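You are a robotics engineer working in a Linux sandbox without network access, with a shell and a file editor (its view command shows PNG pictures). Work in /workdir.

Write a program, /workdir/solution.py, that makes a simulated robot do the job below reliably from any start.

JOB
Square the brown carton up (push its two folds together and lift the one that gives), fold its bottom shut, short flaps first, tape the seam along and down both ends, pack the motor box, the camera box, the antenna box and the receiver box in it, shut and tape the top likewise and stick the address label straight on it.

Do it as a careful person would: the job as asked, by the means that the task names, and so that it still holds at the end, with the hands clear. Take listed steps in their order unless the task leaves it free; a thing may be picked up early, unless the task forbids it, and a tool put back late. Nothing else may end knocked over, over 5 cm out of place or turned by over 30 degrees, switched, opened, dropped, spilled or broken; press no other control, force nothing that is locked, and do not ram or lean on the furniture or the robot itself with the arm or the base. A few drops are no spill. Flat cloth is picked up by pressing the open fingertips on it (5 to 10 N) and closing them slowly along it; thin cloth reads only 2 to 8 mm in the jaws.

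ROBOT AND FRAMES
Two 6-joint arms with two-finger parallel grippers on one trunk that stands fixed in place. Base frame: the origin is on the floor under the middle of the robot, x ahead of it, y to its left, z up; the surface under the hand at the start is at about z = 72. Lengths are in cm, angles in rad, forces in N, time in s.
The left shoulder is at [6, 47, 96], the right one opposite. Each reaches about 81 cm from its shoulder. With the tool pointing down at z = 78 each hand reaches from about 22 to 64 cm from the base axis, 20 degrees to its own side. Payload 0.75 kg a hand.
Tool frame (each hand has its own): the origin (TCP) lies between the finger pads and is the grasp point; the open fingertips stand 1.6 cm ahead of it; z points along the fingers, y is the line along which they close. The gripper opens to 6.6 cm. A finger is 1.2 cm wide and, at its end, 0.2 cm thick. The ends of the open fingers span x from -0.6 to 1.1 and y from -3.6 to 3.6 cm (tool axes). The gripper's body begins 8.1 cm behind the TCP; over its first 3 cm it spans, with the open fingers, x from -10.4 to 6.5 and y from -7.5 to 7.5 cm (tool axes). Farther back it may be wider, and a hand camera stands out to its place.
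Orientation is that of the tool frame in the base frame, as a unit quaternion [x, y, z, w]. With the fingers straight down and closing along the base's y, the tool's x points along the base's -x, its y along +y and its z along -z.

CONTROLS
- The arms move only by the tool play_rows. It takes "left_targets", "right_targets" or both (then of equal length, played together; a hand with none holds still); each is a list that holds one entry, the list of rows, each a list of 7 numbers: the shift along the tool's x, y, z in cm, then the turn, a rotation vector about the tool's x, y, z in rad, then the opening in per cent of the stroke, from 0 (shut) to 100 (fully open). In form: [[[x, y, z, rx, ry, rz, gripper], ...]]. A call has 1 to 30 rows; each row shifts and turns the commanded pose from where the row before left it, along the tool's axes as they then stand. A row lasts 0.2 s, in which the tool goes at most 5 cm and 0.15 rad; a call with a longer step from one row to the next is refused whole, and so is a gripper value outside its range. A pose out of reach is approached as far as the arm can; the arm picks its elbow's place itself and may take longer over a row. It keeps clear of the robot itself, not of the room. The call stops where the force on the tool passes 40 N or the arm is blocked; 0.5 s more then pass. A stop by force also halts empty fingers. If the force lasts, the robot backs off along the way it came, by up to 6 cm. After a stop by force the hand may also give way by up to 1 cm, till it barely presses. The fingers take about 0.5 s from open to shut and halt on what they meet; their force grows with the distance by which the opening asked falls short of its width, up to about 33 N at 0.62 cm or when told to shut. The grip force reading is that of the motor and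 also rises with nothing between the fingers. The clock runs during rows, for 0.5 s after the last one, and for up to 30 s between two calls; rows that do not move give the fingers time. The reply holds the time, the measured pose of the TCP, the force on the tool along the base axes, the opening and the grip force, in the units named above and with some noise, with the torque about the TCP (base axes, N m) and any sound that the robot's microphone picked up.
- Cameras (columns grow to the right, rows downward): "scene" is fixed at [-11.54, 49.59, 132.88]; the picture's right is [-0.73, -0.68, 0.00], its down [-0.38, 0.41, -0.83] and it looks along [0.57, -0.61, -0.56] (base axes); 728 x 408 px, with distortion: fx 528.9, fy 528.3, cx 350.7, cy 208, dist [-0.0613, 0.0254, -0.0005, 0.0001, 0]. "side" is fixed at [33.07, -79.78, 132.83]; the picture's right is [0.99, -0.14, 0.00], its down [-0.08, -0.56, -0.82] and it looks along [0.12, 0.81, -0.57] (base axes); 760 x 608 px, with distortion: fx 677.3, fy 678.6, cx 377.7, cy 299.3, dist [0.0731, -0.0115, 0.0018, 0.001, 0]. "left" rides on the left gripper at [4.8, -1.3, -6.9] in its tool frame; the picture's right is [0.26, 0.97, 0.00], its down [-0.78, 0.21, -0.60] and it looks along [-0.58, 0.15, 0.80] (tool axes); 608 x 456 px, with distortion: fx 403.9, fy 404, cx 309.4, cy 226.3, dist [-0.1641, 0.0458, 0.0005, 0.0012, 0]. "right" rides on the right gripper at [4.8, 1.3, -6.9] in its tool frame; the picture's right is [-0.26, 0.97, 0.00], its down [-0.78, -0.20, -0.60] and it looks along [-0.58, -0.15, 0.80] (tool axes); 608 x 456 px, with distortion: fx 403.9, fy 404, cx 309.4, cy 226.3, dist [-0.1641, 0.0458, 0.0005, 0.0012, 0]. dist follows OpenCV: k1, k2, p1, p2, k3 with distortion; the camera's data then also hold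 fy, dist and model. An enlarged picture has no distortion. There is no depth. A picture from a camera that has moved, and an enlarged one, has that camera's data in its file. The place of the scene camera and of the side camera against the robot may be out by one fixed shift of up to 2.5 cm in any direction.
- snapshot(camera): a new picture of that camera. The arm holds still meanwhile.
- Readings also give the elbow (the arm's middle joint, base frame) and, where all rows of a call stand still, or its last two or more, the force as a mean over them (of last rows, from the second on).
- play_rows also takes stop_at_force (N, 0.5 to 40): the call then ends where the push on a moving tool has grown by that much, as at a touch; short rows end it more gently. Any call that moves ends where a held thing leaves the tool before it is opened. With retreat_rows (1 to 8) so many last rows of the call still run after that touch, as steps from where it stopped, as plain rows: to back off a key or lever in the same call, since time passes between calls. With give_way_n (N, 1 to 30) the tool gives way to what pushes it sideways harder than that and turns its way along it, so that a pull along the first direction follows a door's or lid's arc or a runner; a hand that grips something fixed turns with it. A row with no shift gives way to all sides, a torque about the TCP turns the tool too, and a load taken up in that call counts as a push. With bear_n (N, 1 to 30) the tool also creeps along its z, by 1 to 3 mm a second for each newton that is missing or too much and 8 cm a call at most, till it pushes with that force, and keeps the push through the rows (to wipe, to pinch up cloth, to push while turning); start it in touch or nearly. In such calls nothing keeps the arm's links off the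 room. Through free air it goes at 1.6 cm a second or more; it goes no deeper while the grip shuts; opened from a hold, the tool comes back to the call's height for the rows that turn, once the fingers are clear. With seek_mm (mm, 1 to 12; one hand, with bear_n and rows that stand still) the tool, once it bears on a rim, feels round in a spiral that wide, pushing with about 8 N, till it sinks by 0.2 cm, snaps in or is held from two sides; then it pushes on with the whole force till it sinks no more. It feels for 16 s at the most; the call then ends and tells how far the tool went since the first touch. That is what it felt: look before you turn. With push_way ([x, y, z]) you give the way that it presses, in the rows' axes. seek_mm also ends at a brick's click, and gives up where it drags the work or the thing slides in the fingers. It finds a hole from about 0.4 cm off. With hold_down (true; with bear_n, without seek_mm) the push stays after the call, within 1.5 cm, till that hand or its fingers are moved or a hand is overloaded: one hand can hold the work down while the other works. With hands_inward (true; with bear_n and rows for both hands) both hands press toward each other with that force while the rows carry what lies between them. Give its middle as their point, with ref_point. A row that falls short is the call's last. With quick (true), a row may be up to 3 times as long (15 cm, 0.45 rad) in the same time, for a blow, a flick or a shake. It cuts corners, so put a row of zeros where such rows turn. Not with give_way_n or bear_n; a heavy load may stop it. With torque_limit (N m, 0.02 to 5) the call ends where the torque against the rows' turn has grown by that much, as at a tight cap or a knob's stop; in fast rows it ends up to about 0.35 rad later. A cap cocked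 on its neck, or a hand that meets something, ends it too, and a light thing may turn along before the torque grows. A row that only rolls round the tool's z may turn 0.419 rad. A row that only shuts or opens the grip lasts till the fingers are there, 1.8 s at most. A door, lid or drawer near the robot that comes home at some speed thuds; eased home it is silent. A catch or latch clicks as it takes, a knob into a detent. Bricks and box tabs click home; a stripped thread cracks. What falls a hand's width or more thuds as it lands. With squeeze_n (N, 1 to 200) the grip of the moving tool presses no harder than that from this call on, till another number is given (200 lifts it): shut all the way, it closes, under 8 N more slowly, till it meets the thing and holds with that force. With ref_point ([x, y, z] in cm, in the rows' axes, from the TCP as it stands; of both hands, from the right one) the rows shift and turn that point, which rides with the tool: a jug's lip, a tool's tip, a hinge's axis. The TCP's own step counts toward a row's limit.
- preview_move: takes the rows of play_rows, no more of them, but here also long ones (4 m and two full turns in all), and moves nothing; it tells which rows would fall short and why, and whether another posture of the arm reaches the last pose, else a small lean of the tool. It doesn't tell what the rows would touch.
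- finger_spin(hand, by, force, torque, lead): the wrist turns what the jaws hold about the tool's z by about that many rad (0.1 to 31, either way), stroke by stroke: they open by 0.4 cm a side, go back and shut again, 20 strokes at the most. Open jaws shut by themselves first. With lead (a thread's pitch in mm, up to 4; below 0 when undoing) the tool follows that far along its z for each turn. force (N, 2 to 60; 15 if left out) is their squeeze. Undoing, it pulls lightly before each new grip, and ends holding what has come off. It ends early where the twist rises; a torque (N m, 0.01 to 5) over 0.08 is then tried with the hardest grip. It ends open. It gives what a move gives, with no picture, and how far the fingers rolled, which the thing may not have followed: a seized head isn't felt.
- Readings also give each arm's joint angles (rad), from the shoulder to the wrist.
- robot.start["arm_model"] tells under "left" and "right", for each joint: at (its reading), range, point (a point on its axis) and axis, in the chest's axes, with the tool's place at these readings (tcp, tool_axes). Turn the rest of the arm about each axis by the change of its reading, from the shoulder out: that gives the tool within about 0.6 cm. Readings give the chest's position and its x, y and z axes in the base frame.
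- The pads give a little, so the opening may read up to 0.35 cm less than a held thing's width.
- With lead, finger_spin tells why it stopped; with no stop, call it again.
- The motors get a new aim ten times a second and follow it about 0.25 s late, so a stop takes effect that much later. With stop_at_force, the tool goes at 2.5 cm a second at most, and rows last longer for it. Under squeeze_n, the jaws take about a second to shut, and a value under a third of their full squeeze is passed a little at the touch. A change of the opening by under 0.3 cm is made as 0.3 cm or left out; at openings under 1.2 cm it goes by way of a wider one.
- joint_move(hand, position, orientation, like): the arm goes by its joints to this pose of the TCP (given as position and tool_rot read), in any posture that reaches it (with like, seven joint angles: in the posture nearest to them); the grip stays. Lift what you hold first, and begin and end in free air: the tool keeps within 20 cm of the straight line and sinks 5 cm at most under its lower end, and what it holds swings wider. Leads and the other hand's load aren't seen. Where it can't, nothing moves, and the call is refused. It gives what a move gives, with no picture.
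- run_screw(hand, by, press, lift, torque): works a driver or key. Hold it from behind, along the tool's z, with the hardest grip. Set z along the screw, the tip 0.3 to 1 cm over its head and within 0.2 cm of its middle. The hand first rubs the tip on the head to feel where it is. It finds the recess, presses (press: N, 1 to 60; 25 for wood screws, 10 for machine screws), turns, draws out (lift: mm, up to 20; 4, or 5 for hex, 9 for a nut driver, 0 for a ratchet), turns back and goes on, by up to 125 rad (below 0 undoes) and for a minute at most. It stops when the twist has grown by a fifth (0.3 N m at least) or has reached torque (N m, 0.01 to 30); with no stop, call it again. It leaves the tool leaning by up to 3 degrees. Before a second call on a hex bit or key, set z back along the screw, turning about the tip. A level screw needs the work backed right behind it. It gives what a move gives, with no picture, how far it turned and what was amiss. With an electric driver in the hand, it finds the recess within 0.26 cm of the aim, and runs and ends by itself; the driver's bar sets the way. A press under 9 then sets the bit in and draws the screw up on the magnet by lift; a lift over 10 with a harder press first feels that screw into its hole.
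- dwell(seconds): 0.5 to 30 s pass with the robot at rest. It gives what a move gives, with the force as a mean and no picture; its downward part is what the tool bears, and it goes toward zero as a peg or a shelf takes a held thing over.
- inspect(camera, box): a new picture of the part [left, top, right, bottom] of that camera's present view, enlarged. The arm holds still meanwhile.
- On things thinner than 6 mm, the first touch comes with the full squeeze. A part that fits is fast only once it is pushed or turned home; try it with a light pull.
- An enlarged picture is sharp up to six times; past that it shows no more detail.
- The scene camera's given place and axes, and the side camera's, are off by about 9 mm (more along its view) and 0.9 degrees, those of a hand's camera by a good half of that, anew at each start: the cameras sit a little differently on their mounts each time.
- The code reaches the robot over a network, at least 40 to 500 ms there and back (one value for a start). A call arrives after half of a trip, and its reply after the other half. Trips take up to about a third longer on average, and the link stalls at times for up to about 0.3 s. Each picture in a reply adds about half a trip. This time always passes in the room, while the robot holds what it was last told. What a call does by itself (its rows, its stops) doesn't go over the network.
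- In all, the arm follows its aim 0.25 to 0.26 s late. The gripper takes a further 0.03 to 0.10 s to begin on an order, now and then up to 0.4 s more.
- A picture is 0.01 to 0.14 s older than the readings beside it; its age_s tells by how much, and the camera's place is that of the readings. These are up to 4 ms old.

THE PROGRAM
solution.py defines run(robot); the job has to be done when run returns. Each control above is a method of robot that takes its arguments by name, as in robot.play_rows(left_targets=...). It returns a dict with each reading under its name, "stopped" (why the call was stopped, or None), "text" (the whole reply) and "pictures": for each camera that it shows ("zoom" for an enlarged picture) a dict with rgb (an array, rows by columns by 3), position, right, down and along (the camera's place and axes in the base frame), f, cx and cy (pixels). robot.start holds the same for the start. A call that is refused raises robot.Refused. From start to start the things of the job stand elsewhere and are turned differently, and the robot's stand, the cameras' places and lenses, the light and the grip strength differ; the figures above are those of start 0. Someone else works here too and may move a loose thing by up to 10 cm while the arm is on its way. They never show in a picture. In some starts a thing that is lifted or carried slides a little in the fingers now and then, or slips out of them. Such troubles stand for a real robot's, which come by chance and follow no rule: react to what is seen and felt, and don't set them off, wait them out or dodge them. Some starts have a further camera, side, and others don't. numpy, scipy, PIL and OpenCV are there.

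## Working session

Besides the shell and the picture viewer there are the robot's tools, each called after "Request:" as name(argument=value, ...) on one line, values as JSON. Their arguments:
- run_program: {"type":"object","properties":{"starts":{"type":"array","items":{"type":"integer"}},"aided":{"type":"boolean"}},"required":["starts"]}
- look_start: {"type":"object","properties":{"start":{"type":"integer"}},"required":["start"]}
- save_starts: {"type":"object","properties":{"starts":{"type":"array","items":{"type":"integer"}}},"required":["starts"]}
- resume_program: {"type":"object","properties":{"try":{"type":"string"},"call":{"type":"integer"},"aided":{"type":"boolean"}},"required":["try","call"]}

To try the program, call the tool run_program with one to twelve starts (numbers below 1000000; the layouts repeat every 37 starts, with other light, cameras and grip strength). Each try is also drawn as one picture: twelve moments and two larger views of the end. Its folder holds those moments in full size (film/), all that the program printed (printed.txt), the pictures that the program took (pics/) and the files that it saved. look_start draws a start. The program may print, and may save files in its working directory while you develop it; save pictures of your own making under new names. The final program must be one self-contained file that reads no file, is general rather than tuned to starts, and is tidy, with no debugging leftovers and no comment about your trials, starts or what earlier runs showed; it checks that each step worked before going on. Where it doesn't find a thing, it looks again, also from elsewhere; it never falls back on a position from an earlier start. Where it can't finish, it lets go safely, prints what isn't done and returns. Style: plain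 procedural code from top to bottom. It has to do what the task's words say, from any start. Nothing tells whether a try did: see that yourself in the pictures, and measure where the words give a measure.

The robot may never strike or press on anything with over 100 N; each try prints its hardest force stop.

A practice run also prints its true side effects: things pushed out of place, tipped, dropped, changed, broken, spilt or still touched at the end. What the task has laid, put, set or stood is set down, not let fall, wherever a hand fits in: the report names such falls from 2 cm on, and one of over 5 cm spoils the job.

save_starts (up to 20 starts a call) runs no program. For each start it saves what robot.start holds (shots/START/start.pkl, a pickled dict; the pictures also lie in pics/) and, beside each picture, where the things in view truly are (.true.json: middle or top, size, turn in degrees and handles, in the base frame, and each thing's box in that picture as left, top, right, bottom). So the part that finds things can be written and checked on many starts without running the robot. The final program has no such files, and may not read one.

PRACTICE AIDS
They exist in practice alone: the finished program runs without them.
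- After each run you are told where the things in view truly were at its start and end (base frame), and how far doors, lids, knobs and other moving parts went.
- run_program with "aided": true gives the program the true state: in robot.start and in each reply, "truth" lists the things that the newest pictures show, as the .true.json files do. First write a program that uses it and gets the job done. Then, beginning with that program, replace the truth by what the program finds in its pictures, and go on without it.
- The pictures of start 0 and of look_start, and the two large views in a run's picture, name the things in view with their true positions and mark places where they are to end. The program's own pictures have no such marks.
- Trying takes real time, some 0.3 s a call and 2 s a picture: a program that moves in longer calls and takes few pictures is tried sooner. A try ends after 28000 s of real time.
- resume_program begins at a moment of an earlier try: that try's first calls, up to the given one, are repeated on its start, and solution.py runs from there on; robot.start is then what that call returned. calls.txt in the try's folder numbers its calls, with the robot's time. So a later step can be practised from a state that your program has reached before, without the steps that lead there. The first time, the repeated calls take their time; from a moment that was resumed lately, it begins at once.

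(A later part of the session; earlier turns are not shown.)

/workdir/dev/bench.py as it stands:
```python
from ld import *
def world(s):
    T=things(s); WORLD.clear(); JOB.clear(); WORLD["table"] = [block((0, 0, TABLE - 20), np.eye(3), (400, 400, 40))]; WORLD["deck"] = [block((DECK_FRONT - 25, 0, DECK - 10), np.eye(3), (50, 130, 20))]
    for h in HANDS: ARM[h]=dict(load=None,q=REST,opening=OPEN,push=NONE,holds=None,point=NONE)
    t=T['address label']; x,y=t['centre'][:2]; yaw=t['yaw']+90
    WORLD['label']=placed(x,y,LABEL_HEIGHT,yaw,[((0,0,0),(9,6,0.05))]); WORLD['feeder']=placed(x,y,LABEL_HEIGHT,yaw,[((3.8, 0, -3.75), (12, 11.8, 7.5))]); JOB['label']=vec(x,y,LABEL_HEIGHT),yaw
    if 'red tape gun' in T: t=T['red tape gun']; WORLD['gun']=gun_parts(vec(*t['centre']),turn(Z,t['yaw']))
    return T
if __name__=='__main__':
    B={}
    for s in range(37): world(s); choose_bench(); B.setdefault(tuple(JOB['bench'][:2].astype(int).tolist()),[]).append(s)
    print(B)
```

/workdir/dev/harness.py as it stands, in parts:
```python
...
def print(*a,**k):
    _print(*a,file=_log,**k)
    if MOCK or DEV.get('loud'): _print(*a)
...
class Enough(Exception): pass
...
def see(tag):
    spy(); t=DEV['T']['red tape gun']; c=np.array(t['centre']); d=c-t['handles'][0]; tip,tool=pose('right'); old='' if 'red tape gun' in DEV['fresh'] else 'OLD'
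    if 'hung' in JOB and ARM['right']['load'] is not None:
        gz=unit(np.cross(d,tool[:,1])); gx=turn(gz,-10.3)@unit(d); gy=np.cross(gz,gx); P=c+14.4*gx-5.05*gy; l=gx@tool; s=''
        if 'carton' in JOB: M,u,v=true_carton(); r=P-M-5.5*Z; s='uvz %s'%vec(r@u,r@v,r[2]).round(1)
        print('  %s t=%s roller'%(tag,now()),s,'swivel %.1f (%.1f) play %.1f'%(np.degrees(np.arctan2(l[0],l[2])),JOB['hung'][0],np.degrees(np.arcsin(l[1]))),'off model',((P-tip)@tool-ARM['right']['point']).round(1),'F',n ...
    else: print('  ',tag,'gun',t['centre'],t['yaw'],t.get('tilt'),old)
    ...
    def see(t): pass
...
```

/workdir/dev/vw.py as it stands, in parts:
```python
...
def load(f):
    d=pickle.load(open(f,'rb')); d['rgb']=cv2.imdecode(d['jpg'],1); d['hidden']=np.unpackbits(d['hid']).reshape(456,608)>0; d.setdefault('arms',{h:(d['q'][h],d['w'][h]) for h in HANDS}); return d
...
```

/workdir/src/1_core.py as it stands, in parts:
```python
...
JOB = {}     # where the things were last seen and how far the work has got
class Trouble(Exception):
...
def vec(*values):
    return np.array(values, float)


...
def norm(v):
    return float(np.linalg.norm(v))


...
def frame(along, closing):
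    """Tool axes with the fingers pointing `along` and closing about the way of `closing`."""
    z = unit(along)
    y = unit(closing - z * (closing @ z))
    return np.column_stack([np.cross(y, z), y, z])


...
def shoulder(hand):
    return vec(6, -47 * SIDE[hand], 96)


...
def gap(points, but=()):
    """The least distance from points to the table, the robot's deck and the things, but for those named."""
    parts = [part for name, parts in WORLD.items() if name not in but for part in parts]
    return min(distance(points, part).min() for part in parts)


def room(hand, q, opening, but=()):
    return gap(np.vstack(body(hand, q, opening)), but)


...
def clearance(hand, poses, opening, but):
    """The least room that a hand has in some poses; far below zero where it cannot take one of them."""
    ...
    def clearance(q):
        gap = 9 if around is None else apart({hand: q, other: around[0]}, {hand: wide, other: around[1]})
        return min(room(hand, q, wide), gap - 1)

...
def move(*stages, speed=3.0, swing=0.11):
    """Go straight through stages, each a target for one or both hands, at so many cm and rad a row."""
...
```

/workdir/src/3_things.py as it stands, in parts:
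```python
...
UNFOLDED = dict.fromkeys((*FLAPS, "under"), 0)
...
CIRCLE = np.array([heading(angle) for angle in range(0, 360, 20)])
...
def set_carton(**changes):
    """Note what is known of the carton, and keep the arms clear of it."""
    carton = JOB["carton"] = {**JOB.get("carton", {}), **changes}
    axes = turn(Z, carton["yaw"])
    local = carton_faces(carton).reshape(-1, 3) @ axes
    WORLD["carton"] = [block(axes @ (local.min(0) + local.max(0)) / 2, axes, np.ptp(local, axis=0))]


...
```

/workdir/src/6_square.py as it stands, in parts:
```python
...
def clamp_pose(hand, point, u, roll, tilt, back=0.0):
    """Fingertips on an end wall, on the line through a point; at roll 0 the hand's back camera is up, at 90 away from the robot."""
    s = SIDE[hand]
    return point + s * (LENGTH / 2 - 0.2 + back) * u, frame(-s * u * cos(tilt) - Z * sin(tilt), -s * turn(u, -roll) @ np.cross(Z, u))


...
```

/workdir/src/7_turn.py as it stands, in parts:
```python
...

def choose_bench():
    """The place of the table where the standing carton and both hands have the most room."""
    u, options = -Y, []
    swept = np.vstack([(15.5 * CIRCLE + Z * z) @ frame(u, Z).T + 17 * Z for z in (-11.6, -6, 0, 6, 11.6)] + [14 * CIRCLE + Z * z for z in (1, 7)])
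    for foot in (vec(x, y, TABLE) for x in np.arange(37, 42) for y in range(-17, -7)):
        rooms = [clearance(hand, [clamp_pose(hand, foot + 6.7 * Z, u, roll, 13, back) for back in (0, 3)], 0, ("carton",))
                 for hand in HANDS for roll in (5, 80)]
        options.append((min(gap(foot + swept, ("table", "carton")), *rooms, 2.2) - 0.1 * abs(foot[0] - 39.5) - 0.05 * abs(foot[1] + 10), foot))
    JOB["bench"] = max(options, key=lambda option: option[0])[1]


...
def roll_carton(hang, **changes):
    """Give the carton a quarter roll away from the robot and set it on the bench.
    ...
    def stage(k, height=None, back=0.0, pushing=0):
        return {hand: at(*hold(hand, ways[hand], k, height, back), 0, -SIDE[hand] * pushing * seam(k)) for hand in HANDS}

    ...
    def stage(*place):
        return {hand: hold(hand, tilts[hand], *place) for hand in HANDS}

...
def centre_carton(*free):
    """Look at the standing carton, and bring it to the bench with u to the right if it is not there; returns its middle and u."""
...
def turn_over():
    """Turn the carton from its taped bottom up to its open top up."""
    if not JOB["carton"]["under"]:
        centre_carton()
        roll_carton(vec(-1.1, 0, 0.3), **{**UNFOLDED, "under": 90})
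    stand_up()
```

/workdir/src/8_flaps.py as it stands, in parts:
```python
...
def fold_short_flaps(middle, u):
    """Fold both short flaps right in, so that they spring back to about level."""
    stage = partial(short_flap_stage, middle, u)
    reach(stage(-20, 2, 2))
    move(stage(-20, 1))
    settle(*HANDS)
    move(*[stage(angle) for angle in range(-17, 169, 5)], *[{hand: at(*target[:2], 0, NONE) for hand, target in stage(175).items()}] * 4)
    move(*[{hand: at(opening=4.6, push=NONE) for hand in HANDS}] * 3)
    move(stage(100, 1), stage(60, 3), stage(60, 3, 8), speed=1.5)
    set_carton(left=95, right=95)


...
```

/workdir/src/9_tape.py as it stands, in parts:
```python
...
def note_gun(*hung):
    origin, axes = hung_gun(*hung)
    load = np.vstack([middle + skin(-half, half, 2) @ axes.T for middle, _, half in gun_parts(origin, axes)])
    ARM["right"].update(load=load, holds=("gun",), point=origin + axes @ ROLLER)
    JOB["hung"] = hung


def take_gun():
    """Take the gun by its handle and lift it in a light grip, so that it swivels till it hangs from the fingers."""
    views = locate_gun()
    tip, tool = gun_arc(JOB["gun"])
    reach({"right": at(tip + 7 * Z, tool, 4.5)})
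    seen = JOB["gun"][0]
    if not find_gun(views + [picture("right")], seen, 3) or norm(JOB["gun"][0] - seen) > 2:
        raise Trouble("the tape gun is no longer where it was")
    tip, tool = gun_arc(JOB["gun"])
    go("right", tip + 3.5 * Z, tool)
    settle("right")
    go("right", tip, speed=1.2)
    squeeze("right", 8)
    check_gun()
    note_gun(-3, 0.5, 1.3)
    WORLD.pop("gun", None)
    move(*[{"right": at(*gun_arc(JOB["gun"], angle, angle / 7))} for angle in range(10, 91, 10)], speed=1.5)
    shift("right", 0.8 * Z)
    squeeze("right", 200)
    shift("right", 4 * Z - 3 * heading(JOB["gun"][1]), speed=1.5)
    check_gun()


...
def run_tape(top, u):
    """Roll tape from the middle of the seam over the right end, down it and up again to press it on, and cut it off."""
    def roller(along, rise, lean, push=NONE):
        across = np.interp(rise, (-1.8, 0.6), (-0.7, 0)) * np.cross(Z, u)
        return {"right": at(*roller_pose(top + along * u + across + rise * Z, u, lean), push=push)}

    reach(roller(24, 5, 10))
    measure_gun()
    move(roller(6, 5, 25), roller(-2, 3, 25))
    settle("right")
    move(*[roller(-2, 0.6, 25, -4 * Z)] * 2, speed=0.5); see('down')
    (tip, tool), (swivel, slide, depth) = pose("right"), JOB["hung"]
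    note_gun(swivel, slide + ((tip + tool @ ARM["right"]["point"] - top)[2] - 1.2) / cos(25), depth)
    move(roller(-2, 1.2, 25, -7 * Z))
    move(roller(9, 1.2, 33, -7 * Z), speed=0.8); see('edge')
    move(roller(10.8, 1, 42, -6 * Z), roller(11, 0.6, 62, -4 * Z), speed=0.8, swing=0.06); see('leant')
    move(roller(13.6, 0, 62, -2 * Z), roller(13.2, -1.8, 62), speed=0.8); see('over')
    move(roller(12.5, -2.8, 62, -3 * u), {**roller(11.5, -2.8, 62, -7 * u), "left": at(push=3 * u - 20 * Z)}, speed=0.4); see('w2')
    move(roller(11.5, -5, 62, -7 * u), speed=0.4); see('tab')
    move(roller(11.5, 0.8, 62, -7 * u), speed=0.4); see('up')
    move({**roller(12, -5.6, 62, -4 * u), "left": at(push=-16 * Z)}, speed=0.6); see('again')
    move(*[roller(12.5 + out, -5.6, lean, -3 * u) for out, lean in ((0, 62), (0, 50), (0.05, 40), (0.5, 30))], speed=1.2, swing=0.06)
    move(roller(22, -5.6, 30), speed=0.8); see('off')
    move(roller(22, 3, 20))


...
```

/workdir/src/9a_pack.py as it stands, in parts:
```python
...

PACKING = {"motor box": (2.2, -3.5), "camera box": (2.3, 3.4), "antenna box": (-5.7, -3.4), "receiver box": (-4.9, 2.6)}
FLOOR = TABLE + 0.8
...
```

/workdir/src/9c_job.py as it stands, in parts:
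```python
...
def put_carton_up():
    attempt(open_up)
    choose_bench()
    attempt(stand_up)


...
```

```bash
cd /workdir; python3 - <<'P'
import re
def sub(f,a,b):
    s=open('src/'+f).read(); assert s.count(a)==1,(f,a,s.count(a)); open('src/'+f,'w').write(s.replace(a,b))
sub('7_turn.py','''def choose_bench():
    """The place of the table where the standing carton and both hands have the most room."""''','''def choose_bench(height, farthest):
    """Pick the place on the table with the most room to roll the carton onto it, for hands that clamp it at a height.

    It lies no farther than so much from the left shoulder.
    """''')
sub('7_turn.py','''for x in np.arange(37, 42) for y in range(-17, -7)):
        rooms = [clearance(hand, [clamp_pose(hand, foot + 6.7 * Z,''','''for x in range(36, 42) for y in range(-17, -7) if np.hypot(x - 6, y - 47) < farthest):
        rooms = [clearance(hand, [clamp_pose(hand, foot + height * Z,''')
sub('7_turn.py','''        centre_carton()
        roll_carton(vec''','''        centre_carton()
        choose_bench(6.7, 73)
        roll_carton(vec''')
sub('9c_job.py','choose_bench()','choose_bench(12.9, 67.3)')
sub('8_flaps.py','stage(60, 3), stage(60, 3, 8), speed','stage(60, 3), stage(60, 3, 3), speed')
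sub('9a_pack.py','{"motor box": (2.2, -3.5), "camera box": (2.3, 3.4), "antenna box": (-5.7, -3.4), "receiver box": (-4.9, 2.6)}','{"motor box": (2.9, -3.5), "camera box": (3.0, 3.4), "antenna box": (-5.6, -3.4), "receiver box": (-4.9, 2.6)}')
sub('9_tape.py','''move(roller(11.5, 0.8, 62, -7 * u), speed=0.4); see('up')''','''move(roller(11.5, 0.1, 62, -7 * u), speed=0.4); see('up')''')
sub('9_tape.py','note_gun(-3, 0.5, 1.3)','note_gun(1, 0.5, 1.1)')
P
cat > dev/t3.py <<'P'
from bench import *
import io,contextlib
import ld
def _r(t): raise StopIteration
ld.reach=_r
for s in range(37):
    world(s); choose_bench(12.9,67.3); b1=JOB['bench']; choose_bench(6.7,73); b2=JOB['bench']; out=[]
    for b,e,st,a,ch in (((39.5,-18),b1,dict(lying=True),(0.3*Z,),{}),(b1,b2,dict(lying=False,near=60,far=60,left=90,right=90),(vec(-1.1,0,0.3),),{**UNFOLDED,'under':90}),(b2,b2,dict(lying=True,under=90),(1.4*Z,),{})):
        JOB.pop('carton',0); JOB['bench']=e; set_carton(**{**dict(x=b[0],y=b[1],yaw=-90,shear=90),**UNFOLDED,**st}); o=io.StringIO(); t=time.time()
        with contextlib.redirect_stdout(o):
            try: roll_carton(*a,**ch)
            except (StopIteration,Trouble): pass
        out.append(re.sub(r"np.float64|'left': |'right': |ways| |(?<=\.\d)\d+",'',o.getvalue().strip()).split('}')[1])
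    u=-Y; swept = np.vstack([(15.5 * CIRCLE + Z * z) @ frame(u, Z).T + 17 * Z for z in (-11.6, -6, 0, 6, 11.6)] + [14 * CIRCLE + Z * z for z in (1, 7)])
    print(s,b1[:2],'%.1f'%gap(b1+swept,('table','carton')),b2[:2],'%.1f'%gap(b2+swept,('table','carton')),*out)
P
cd dev; time python3 t3.py
```

```text
0 [ 39. -10.] 4.5 [ 37. -10.] 2.5 [1.7,1.7] [1.7,1.7] [1.5,1.5]
1 [ 39. -10.] 4.5 [ 39. -10.] 4.5 [1.7,1.7] [1.7,1.7] [(1.3),1.5]
2 [ 39. -10.] 4.5 [ 38. -17.] 3.5 [1.7,1.7] [(1.4),1.7] [1.1,1.5]
3 [ 39. -10.] 4.5 [ 39. -14.] 4.5 [1.7,1.7] [1.5,1.7] [1.1,1.5]
4 [ 39. -10.] 4.5 [ 39. -10.] 4.5 [1.7,1.7] [1.7,1.7] [1.5,1.5]
5 [ 39. -10.] 4.5 [ 39. -10.] 4.5 [1.7,1.7] [1.7,1.7] [1.5,1.5]
6 [ 39. -10.] 4.5 [ 39. -10.] 4.5 [1.7,1.7] [1.7,1.7] [1.5,1.5]
7 [ 39. -10.] 4.0 [ 37. -10.] 2.5 [1.7,1.7] [1.6,1.7] [1.1,1.5]
8 [ 39. -10.] 4.5 [ 39. -10.] 4.5 [1.7,1.7] [1.7,1.7] [1.5,1.5]
9 [ 39. -10.] 4.5 [ 39. -11.] 4.5 [1.7,1.7] [1.7,1.7] [1.1,1.5]
10 [ 39. -10.] 4.5 [ 38. -17.] 3.5 [1.7,1.7] [(1.4),1.7] [1.1,1.5]
11 [ 39. -11.] 2.3 [38. -9.] 2.5 [1.7,1.7] [1.7,1.7] [1.5,1.5]
12 [ 39. -10.] 4.5 [ 38. -17.] 3.5 [1.7,1.7] [1.5,1.7] [1.1,1.5]
13 [ 39. -10.] 4.5 [ 37. -17.] 2.5 [1.7,1.7] [1.2,1.7] [1.1,1.5]
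14 [ 39. -10.] 4.5 [ 38. -17.] 3.5 [1.7,1.7] [1.5,1.7] [1.1,1.5]
15 [ 39. -10.] 4.5 [ 39. -15.] 4.5 [1.7,1.7] [(1.4),1.7] [1.1,1.5]
16 [ 39. -10.] 4.5 [ 39. -10.] 4.5 [1.7,1.7] [1.7,1.7] [1.5,1.5]
17 [ 39. -10.] 4.5 [ 39. -10.] 4.5 [1.7,1.7] [1.7,1.7] [1.5,1.5]
18 [ 39. -10.] 4.5 [ 39. -10.] 4.5 [1.7,1.7] [1.5,1.7] [1.1,1.5]
19 [ 39. -10.] 4.5 [ 38. -10.] 3.5 [1.7,1.7] [1.7,1.7] [1.5,1.5]
20 [ 39. -10.] 4.5 [ 38. -17.] 3.5 [1.7,1.7] [(1.2),1.7] [1.1,1.5]
21 [ 39. -10.] 2.9 [ 39. -10.] 2.9 [1.7,1.7] [1.7,1.7] [1.5,1.5]
22 [ 39. -10.] 4.5 [ 39. -10.] 4.5 [1.7,1.7] [1.7,1.7] [1.5,1.5]
23 [ 39. -10.] 4.5 [ 37. -17.] 2.5 [1.5,1.7] [1.7,1.7] [1.5,1.5]
24 [ 39. -10.] 4.5 [ 39. -13.] 4.5 [1.7,1.7] [1.5,1.7] [1.1,1.5]
25 [ 39. -10.] 3.4 [ 39. -10.] 3.4 [1.7,1.7] [1.7,1.7] [1.5,1.5]
26 [ 39. -10.] 4.5 [ 37. -17.] 2.5 [1.7,1.7] [(1.5),1.7] [1.1,1.5]
27 [ 36. -10.] 1.5 [ 36. -17.] 1.5 [(0.4),1.7] [1.1,1.7] [(0.2),1.5]
28 [ 39. -10.] 3.1 [ 39. -10.] 3.1 [1.7,1.7] [1.7,1.7] [1.5,1.5]
29 [ 39. -10.] 4.5 [ 39. -10.] 4.5 [1.7,1.7] [1.7,1.7] [1.5,1.5]
30 [ 37. -12.] 1.6 [ 37. -12.] 1.6 [(0.5),1.7] [1.2,1.7] [1.1,1.5]
31 [ 39. -10.] 4.5 [ 39. -16.] 4.5 [1.7,1.7] [1.5,1.7] [1.1,1.5]
32 [ 39. -10.] 4.5 [ 39. -10.] 4.5 [1.7,1.7] [1.7,1.7] [1.5,1.5]
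33 [ 39. -10.] 4.4 [ 38. -10.] 3.5 [1.7,1.7] [1.7,1.7] [1.5,1.5]
34 [ 39. -10.] 4.5 [ 39. -10.] 4.5 [1.7,1.7] [1.7,1.7] [1.5,1.5]
35 [ 39. -10.] 4.5 [ 39. -10.] 4.5 [1.7,1.7] [1.5,1.7] [1.1,1.5]
36 [ 39. -10.] 4.5 [ 39. -16.] 4.5 [1.7,1.7] [(1.4),1.7] [1.1,1.5]
real	1m45.506s
user	1m43.826s
sys	0m0.239s
```

```bash
cd /workdir; ls runs | tail -15; grep -n "tw \|carton x\|TROUBLE\|CHECKPOINT tape\|heard" runs/135_start11/log.txt | tail -24 | cut -c1-220
```

```text
132_start11
133_start11
134_start11
135_start0
135_start11
135_start13
135_start15
135_start20
135_start23
135_start24
135_start3
135_start31
135_start33
135_start6
135_start8
51:CHECKPOINT tape_half1 call 206 t=382.6 real=532
56:      431.8 heard: rip
58:      437.4 heard: rip, rip, rip
62:      446.1 heard: rip
64:      448.2 heard: rip
66:      452.1 heard: rip, rip
68:      455.1 heard: rip
70:      458.5 heard: rip
71:      462.0 heard: rip, snap
79:CHECKPOINT tape_half2 call 262 t=482.2 real=682
81:   tw eased plan 192.6 true-plan -1.6 hands-aim -1.6 span 0.3 mid err [ 0.2 -0.5 -0.3] mid [ 39.7 -10.5  87.4] true [ 42.3 -25.2  84.6]
83:   tw eased plan 90.0 true-plan -15.0 hands-aim -1.3 span 1.6 mid err [ 0.6 -0.2 -0. ] mid [38.6 -9.2 87.6] true [ 53.4 -13.2  84.6]
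86:TROUBLE 556.3 call 297 tape_half:1776 > centre_carton:1513 > twist_carton:1494 > reach:492 > travel:2263 > travel:455 a pose is out of reach
91:TROUBLE 569.4 call 305 tape_half:1776 > centre_carton:1513 > twist_carton:1494 > reach:492 > travel:2263 > travel:455 a pose is out of reach
96:TROUBLE 579.1 call 312 tape_half:1776 > centre_carton:1513 > twist_carton:1494 > reach:492 > travel:2263 > travel:455 a pose is out of reach
101:TROUBLE 588.5 call 319 tape_half:1776 > centre_carton:1513 > twist_carton:1494 > reach:492 > travel:2263 > travel:455 a pose is out of reach
```

```bash
cd /workdir; sed -n 76,92p runs/135_start11/log.txt | cut -c1-220; cat dev/sc.py; ls runs/135_start11/pics | sed -n '1,400p' | awk -F_ '$1>=90' | head -0; grep -n "snapshot" runs/135_start11/calls.txt | sed -n '/^2[6-9][0-9]/p' | head -20
```

```text
   contrast [0.22 0.23]
   contrast [0.19 0.2 ]
   carton [29.6, -9.3, 84.6] -90.0 90 Bb=90.4 Fb=90.5 Lb=95.7 Rb=94.8
CHECKPOINT tape_half2 call 262 t=482.2 real=682
     486.6 carton  x 37.4 y -9.5 yaw -270.2 N90 R95 F90 L95 err [ 0.1 -0.2  0.1] yaw -0.2 q=0.87 cpu 1.7
   tw eased plan 192.6 true-plan -1.6 hands-aim -1.6 span 0.3 mid err [ 0.2 -0.5 -0.3] mid [ 39.7 -10.5  87.4] true [ 42.3 -25.2  84.6]
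     521.9 carton  x 39.9 y -9.7 yaw -166.8 N90 R95 F90 L95 err [0.8 0.6 0.1] yaw 2.2 q=0.87 cpu 1.8
   tw eased plan 90.0 true-plan -15.0 hands-aim -1.3 span 1.6 mid err [ 0.6 -0.2 -0. ] mid [38.6 -9.2 87.6] true [ 53.4 -13.2  84.6]
     548.3 carton NOT FOUND x 51.0 y -11.7 yaw -162.2 N90 R95 F90 L95 err [ 0.1 -0.   0.1] yaw -1.2 q=0.88 cpu 1.8
     556.3 carton  x 50.8 y -12.0 yaw -162.0 N90 R95 F90 L95 err [-0.1 -0.3  0.1] yaw -1.0 q=0.89 cpu 0.6
TROUBLE 556.3 call 297 tape_half:1776 > centre_carton:1513 > twist_carton:1494 > reach:492 > travel:2263 > travel:455 a pose is out of reach
   at t=556.3 l p=[ 16.3   4.3 113.3] p-aim=[-0.12  0.34 -0.03] lag=[-10  14 -18  19   6 -16] F=[ 1. -3. -6.] w=6.6
   at t=556.3 r p=[ 15.9 -21.8 113.5] p-aim=[-0.35 -0.25  0.03] lag=[-24  12 -10  17  -3 -25] F=[2. 6. 5.] w=6.56
tape half: a pose is out of reach
     569.4 carton  x 50.9 y -11.8 yaw -161.9 N90 R95 F90 L95 err [ 0.  -0.1  0.1] yaw -0.9 q=0.87 cpu 1.8
TROUBLE 569.4 call 305 tape_half:1776 > centre_carton:1513 > twist_carton:1494 > reach:492 > travel:2263 > travel:455 a pose is out of reach
   at t=569.4 l p=[ 50.3   9.9 108.3] p-aim=[-0.01 -0.03  0.  ] lag=[-2  2 -4 -4  6  4] F=[ 1. -0.  4.] w=6.6
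#!/usr/bin/env python3
"sc.py RUN [first [count]] : the run's spy pictures, cropped"
import sys,glob,cv2,numpy as np,os
fs=sorted(glob.glob(glob.glob('/workdir/runs/'+sys.argv[1]+'*')[0]+'/pics/*_s*.png'),key=lambda f:int(os.path.basename(f).split('_')[0])); a=[int(x) for x in sys.argv[2:]]+[0,6][len(sys.argv)-2:]
ims=[]
for f in fs[a[0]:][:a[1]]:
    im=cv2.imread(f); im=im[20:380,170:590] if 'scene' in f else cv2.resize(im[60:600,60:690],(420,360)); im=(255*(im/255.)**0.75).astype('u1'); cv2.putText(im,os.path.basename(f)[:-4],(4,14),0,0.5,(0,255,255),1); ims.append(im)
n=min(len(ims),3 if len(ims)!=4 else 2); ims+=[ims[0]*0]*(-len(ims)%n)
cv2.imwrite('/workdir/v/a.jpg',np.vstack([np.hstack(ims[i:i+n]) for i in range(0,len(ims),n)]),[cv2.IMWRITE_JPEG_QUALITY,88])
262:262 482.4 s snapshot
264:264 486.7 s snapshot
265:265 487.0 s snapshot
273:273 506.5 s snapshot
280:280 522.0 s snapshot
281:281 522.3 s snapshot
288:288 542.4 s snapshot
292:292 548.4 s snapshot
293:293 548.6 s snapshot
296:296 556.4 s snapshot
297:297 556.6 s snapshot
298:298 557.9 s snapshot
```

```bash
cd /workdir; ls runs/135_start11/pics | grep -n "_s" | tail -8; sed -n 281,294p runs/135_start11/calls.txt | cut -c1-200; cd dev; n=$(ls ../runs/135_start11/pics/*_s*.png | wc -l); python3 sc.py 135_start11 $((n-6)) 3
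```

```text
167:334_scene.json
168:334_scene.png
173:342_scene.json
174:342_scene.png
179:349_scene.json
180:349_scene.png
185:356_scene.json
186:356_scene.png
281 522.3 s snapshot
282 529.2 s play_rows
283 532.9 s play_rows
284 533.9 s play_rows
285 536.0 s play_rows
286 541.2 s play_rows
287 542.3 s play_rows
288 542.4 s snapshot
289 543.7 s play_rows
290 544.7 s play_rows
291 548.3 s play_rows
292 548.4 s snapshot
293 548.6 s snapshot
294 554.8 s play_rows
```

View /workdir/v/a.jpg

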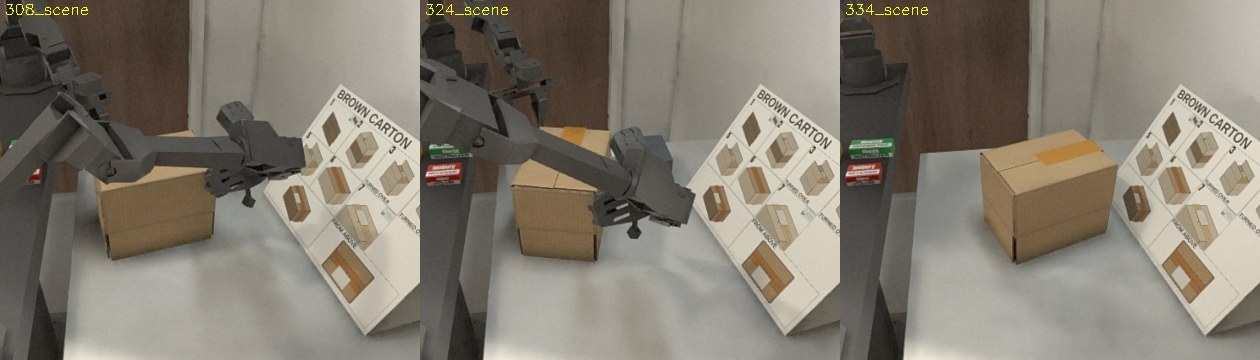

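```bash
cd /workdir; python3 - <<'P'
import pickle,numpy as np
np.set_printoptions(precision=1,suppress=True)
for n in (280,292,293,296):
    d=pickle.load(open('runs/135_start11/view_%04d.pkl'%n,'rb')); t=d['truth']['brown carton']; print(n,d['hand'],d['eye'],t['centre'],t['yaw'],t['tilt'],'brown carton' in d['fresh'])
P
grep -h "no longer" runs/1[0-3]*/log.txt | cut -c1-150 | sort | uniq -c | head -20; grep -l "no longer" runs/*/log.txt runs/*/printed.txt 2>/dev/null | head -30; grep -h "carton  x\|carton NOT" runs/135*/log.txt | wc -l
```

```text
280 left [ 53.5  14.3 115.4] [40.8, -17.7, 84.6] 11.0 90 True
292 left [ 37.5  19.2 115.4] [53.2, -19.0, 84.6] 19.0 90 True
293 right [ 37.9 -37.8 116.5] [53.2, -19.0, 84.6] 19.0 90 True
296 left [ 10.2   7.  120.2] [53.2, -19.0, 84.6] 19.0 90 True
      1 TROUBLE 1006.4 call 518 pack_box:1783 > take_box:1095 the motor box is no longer where it was
      1 TROUBLE 109.3 call 57 park_box:1156 > take_box:1101 the antenna box is no longer where it was
      1 TROUBLE 130.9 call 63 park_box:1150 > take_box:1095 the motor box is no longer where it was
      1 TROUBLE 137.0 call 69 park_box:1150 > take_box:1095 the camera box is no longer where it was
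      1 TROUBLE 742.4 call 377 tape_half:1779 > take_gun:1671 the tape gun is no longer where it was
      1 TROUBLE 76.0 call 41 park_box:1139 > take_box:1084 the camera box is no longer where it was
      1 TROUBLE 89.2 call 43 park_box:1150 > take_box:1095 the motor box is no longer where it was
      1 TROUBLE 90.1 call 43 park_box:1149 > take_box:1095 the motor box is no longer where it was
      1 TROUBLE 95.6 call 44 park_box:1149 > take_box:1095 the antenna box is no longer where it was
      1 TROUBLE 958.1 call 491 pack_box:1783 > take_box:1095 the motor box is no longer where it was
      2 pack box: the motor box is no longer where it was
      2 park box: the antenna box is no longer where it was
      2 park box: the camera box is no longer where it was
      3 park box: the motor box is no longer where it was
      1 tape half: the tape gun is no longer where it was
runs/105_start6/log.txt
runs/117_start1/log.txt
runs/124_start23/log.txt
runs/124_start24/log.txt
runs/127_start11/log.txt
runs/127_start23/log.txt
runs/135_start24/log.txt
runs/135_start33/log.txt
runs/054_start0/printed.txt
runs/055_start0/printed.txt
runs/078_start0/printed.txt
runs/105_start6/printed.txt
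runs/117_start1/printed.txt
runs/124_start23/printed.txt
runs/124_start24/printed.txt
runs/127_start11/printed.txt
runs/127_start23/printed.txt
runs/135_start24/printed.txt
runs/135_start33/printed.txt
335
```

```bash
cd /workdir; cat > dev/jumps.py <<'P'
import pickle,numpy as np,glob,sys
# true moves of things between two of their sightings while no hand held them
for r in sorted(glob.glob('/workdir/runs/'+sys.argv[1]+'*')):
    last={}; out=[]
    for f in sorted(glob.glob(r+'/view_*.pkl')):
        d=pickle.load(open(f,'rb'))
        for n in d['fresh']:
            t=d['truth'][n]
            if n.startswith('brown carton') or 'centre' not in t or 'yaw' not in t or (('tape' in n) and n!='red tape gun'): continue
            c=np.array(t['centre'])
            if n in last:
                c0,y0,n0=last[n]; m=np.linalg.norm((c-c0)[:2])
                if 1.5<m<14 and abs(c[2]-c0[2])<0.6: out.append('%s %d-%d %.1fcm %.0fdeg'%(n,n0,d['n'],m,(t['yaw']-y0+180)%360-180))
            last[n]=c,t['yaw'],d['n']
    print(r.split('/')[-1],out)
P
python3 dev/jumps.py 135; python3 dev/jumps.py 124
```

```text
135_start0 ['motor box 608-623 10.3cm 104deg', 'camera box 608-623 7.2cm 104deg', 'antenna box 608-623 9.7cm 103deg', 'receiver box 608-623 5.8cm 104deg', 'motor box 624-635 3.3cm 74deg', 'camera box 624-635 6.6cm 74deg', 'antenna box 624-635 8.0cm 75deg', 'receiver box 624-635 8.9cm 74deg']
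135_start11 []
135_start13 []
135_start15 ['motor box 27-30 5.1cm -2deg', 'motor box 625-638 2.9cm 2deg', 'camera box 625-638 3.1cm 1deg', 'antenna box 625-638 2.8cm 2deg', 'receiver box 625-638 3.0cm 2deg', 'camera box 655-671 1.6cm -2deg', 'receiver box 655-671 1.6cm -2deg', 'motor box 672-683 2.6cm 7deg', 'camera box 672-683 3.5cm 6deg', 'antenna box 672-683 2.4cm 7deg', 'receiver box 672-683 3.2cm 7deg', 'motor box 684-703 1.9cm -1deg', 'camera box 684-703 2.1cm -1deg', 'antenna box 684-703 1.5cm -2deg', 'receiver box 684-703 2.0cm -2deg', 'motor box 704-715 2.1cm 1deg', 'camera box 704-715 2.2cm 0deg', 'antenna box 704-715 2.1cm 1deg', 'receiver box 704-715 2.2cm 1deg', 'camera box 716-731 1.9cm -3deg', 'receiver box 716-731 1.7cm -3deg', 'motor box 732-746 1.8cm -4deg', 'camera box 732-746 1.9cm -1deg', 'antenna box 732-746 1.7cm -2deg', 'receiver box 732-746 1.9cm 0deg', 'motor box 747-758 3.1cm 6deg', 'camera box 747-758 3.7cm 5deg', 'antenna box 747-758 2.8cm 6deg', 'receiver box 747-758 3.4cm 6deg', 'motor box 759-774 1.5cm -3deg', 'camera box 759-774 1.7cm -1deg', 'receiver box 759-774 1.7cm -3deg', 'motor box 775-792 1.7cm -3deg', 'camera box 775-792 2.0cm 0deg', 'antenna box 775-792 1.7cm -2deg', 'receiver box 775-792 1.9cm -3deg', 'motor box 793-804 3.5cm 4deg', 'camera box 793-804 4.1cm 4deg', 'antenna box 793-804 3.6cm 4deg', 'receiver box 793-804 3.9cm 5deg', 'motor box 805-820 1.9cm 0deg', 'camera box 805-820 2.0cm -2deg', 'antenna box 805-820 1.9cm 0deg', 'receiver box 805-820 2.0cm -2deg', 'motor box 821-832 1.8cm 1deg', 'camera box 821-832 2.0cm 0deg', 'antenna box 821-832 1.8cm 0deg', 'receiver box 821-832 1.8cm 1deg', 'motor box 833-852 2.1cm 1deg', 'camera box 833-852 2.3cm 0deg', 'antenna box 833-852 1.9cm 0deg', 'receiver box 833-852 2.0cm -2deg',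 'motor box 853-864 2.1cm 1deg', 'camera box 853-864 2.4cm 2deg', 'antenna box 853-864 2.0cm 2deg', 'receiver box 853-864 2.3cm 2deg', 'motor box 865-883 2.2cm 0deg', 'camera box 865-883 2.1cm -2deg', 'antenna box 865-883 2.1cm 0deg', 'receiver box 865-883 2.1cm 1deg', 'motor box 884-896 2.2cm 0deg', 'camera box 884-896 2.3cm 0deg', 'antenna box 884-896 2.3cm 0deg', 'receiver box 884-896 2.3cm 0deg', 'motor box 897-912 2.1cm -2deg', 'camera box 897-912 2.3cm -4deg', 'antenna box 897-912 1.9cm -3deg', 'receiver box 897-912 2.1cm -3deg', 'motor box 913-924 1.9cm 3deg', 'camera box 913-924 2.2cm 3deg', 'antenna box 913-924 1.6cm 3deg', 'receiver box 913-924 2.0cm 3deg', 'motor box 925-942 1.9cm -2deg', 'camera box 925-942 2.2cm -4deg', 'antenna box 925-942 1.9cm -2deg', 'receiver box 925-942 2.1cm 1deg', 'motor box 943-954 2.2cm 2deg', 'camera box 943-954 2.4cm 2deg', 'antenna box 943-954 2.1cm 2deg', 'receiver box 943-954 2.3cm 2deg', 'motor box 955-972 2.4cm 84deg', 'camera box 955-972 2.4cm -4deg', 'antenna box 955-972 2.0cm -3deg', 'receiver box 955-972 2.2cm -3deg', 'motor box 973-984 2.2cm 3deg', 'camera box 973-984 2.6cm 4deg', 'antenna box 973-984 2.0cm 3deg', 'receiver box 973-984 2.3cm 3deg', 'motor box 985-1002 2.2cm -2deg', 'camera box 985-1002 2.2cm 0deg', 'antenna box 985-1002 2.1cm -2deg', 'receiver box 985-1002 2.3cm 0deg', 'motor box 1003-1014 2.3cm 2deg', 'camera box 1003-1014 2.5cm 2deg', 'antenna box 1003-1014 2.2cm 2deg', 'receiver box 1003-1014 2.4cm 1deg']
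135_start20 ['antenna box 71-77 6.1cm -20deg']
135_start23 ['red tape gun 511-523 3.2cm 12deg', 'motor box 576-591 9.4cm 103deg', 'camera box 576-591 6.1cm 104deg', 'antenna box 576-591 11.1cm 103deg', 'receiver box 576-591 6.4cm 104deg', 'motor box 592-605 4.1cm 74deg', 'camera box 592-605 6.4cm 74deg', 'antenna box 592-605 7.5cm 75deg', 'receiver box 592-605 7.5cm 74deg']
135_start24 ['antenna box 55-57 4.1cm 0deg', 'antenna box 57-63 3.5cm -1deg', 'motor box 594-611 3.8cm 79deg', 'camera box 594-611 10.8cm 79deg', 'antenna box 594-611 6.4cm 79deg', 'receiver box 594-611 10.5cm 79deg', 'motor box 612-627 5.4cm 28deg', 'camera box 612-627 2.8cm 28deg', 'antenna box 612-627 7.6cm 28deg', 'receiver box 612-627 5.9cm 28deg', 'motor box 628-641 3.0cm 70deg', 'camera box 628-641 5.7cm 70deg', 'antenna box 628-641 10.1cm 70deg', 'receiver box 628-641 9.9cm 70deg']
135_start3 []
135_start31 []
135_start33 ['receiver box 72-80 6.0cm -3deg']
135_start6 ['motor box 592-608 8.2cm 102deg', 'camera box 592-608 5.5cm 102deg', 'antenna box 592-608 11.3cm 102deg', 'receiver box 592-608 8.0cm 102deg', 'motor box 609-621 4.8cm 72deg', 'camera box 609-621 4.8cm 72deg', 'antenna box 609-621 8.3cm 72deg', 'receiver box 609-621 7.2cm 72deg']
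135_start8 ['motor box 443-456 1.5cm -11deg', 'motor box 618-633 3.0cm 78deg', 'camera box 618-633 7.4cm 77deg', 'antenna box 618-633 7.7cm 77deg', 'receiver box 618-633 8.7cm 77deg', 'motor box 634-649 4.6cm 26deg', 'camera box 634-649 1.5cm 26deg', 'antenna box 634-649 6.7cm 26deg', 'receiver box 634-649 4.9cm 26deg', 'motor box 650-664 6.0cm 74deg', 'camera box 650-664 4.2cm 74deg', 'antenna box 650-664 9.4cm 74deg', 'receiver box 650-664 6.9cm 75deg', 'motor box 724-731 5.4cm -1deg', 'camera box 724-731 5.3cm -1deg', 'antenna box 724-731 5.4cm -1deg', 'receiver box 724-731 5.4cm 0deg']
124_start10 []
124_start12 []
124_start15 []
124_start17 ['antenna box 68-75 6.2cm -1deg', 'motor box 513-524 2.1cm 1deg', 'camera box 513-524 2.0cm 1deg', 'antenna box 513-524 1.8cm 1deg', 'receiver box 513-524 1.9cm 1deg', 'motor box 577-592 9.7cm 95deg', 'camera box 577-592 4.9cm 94deg', 'antenna box 577-592 10.7cm 94deg', 'receiver box 577-592 5.8cm 94deg', 'camera box 593-611 2.2cm 9deg', 'receiver box 593-611 1.9cm 9deg', 'motor box 612-625 5.1cm 74deg', 'camera box 612-625 4.9cm 75deg', 'antenna box 612-625 8.1cm 75deg', 'receiver box 612-625 7.0cm 75deg']
124_start20 ['antenna box 74-80 6.1cm -18deg']
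124_start21 []
124_start23 ['motor box 59-63 8.9cm 2deg', 'red tape gun 105-129 3.4cm 5deg', 'red tape gun 130-247 1.6cm 2deg', 'motor box 678-693 9.6cm 107deg', 'camera box 678-693 7.1cm 107deg', 'antenna box 678-693 11.0cm 106deg', 'receiver box 678-693 6.4cm 107deg', 'motor box 694-706 4.1cm 71deg', 'camera box 694-706 6.1cm 72deg', 'antenna box 694-706 7.7cm 72deg', 'receiver box 694-706 7.2cm 72deg']
124_start24 []
124_start27 ['motor box 908-925 10.6cm 103deg', 'camera box 908-925 5.9cm 103deg', 'antenna box 908-925 10.5cm 102deg', 'receiver box 908-925 5.0cm 102deg', 'motor box 926-940 4.6cm 75deg', 'camera box 926-940 6.7cm 75deg', 'antenna box 926-940 6.2cm 75deg', 'receiver box 926-940 6.6cm 76deg']
124_start28 ['motor box 683-700 10.4cm 104deg', 'camera box 683-700 6.6cm 103deg', 'antenna box 683-700 11.1cm 103deg', 'receiver box 683-700 5.6cm 102deg', 'motor box 718-732 5.6cm 72deg', 'camera box 718-732 5.1cm 73deg', 'antenna box 718-732 8.0cm 73deg', 'receiver box 718-732 6.1cm 73deg']
124_start31 []
124_start33 ['receiver box 75-87 2.0cm 3deg', 'receiver box 87-96 4.2cm -4deg']
```

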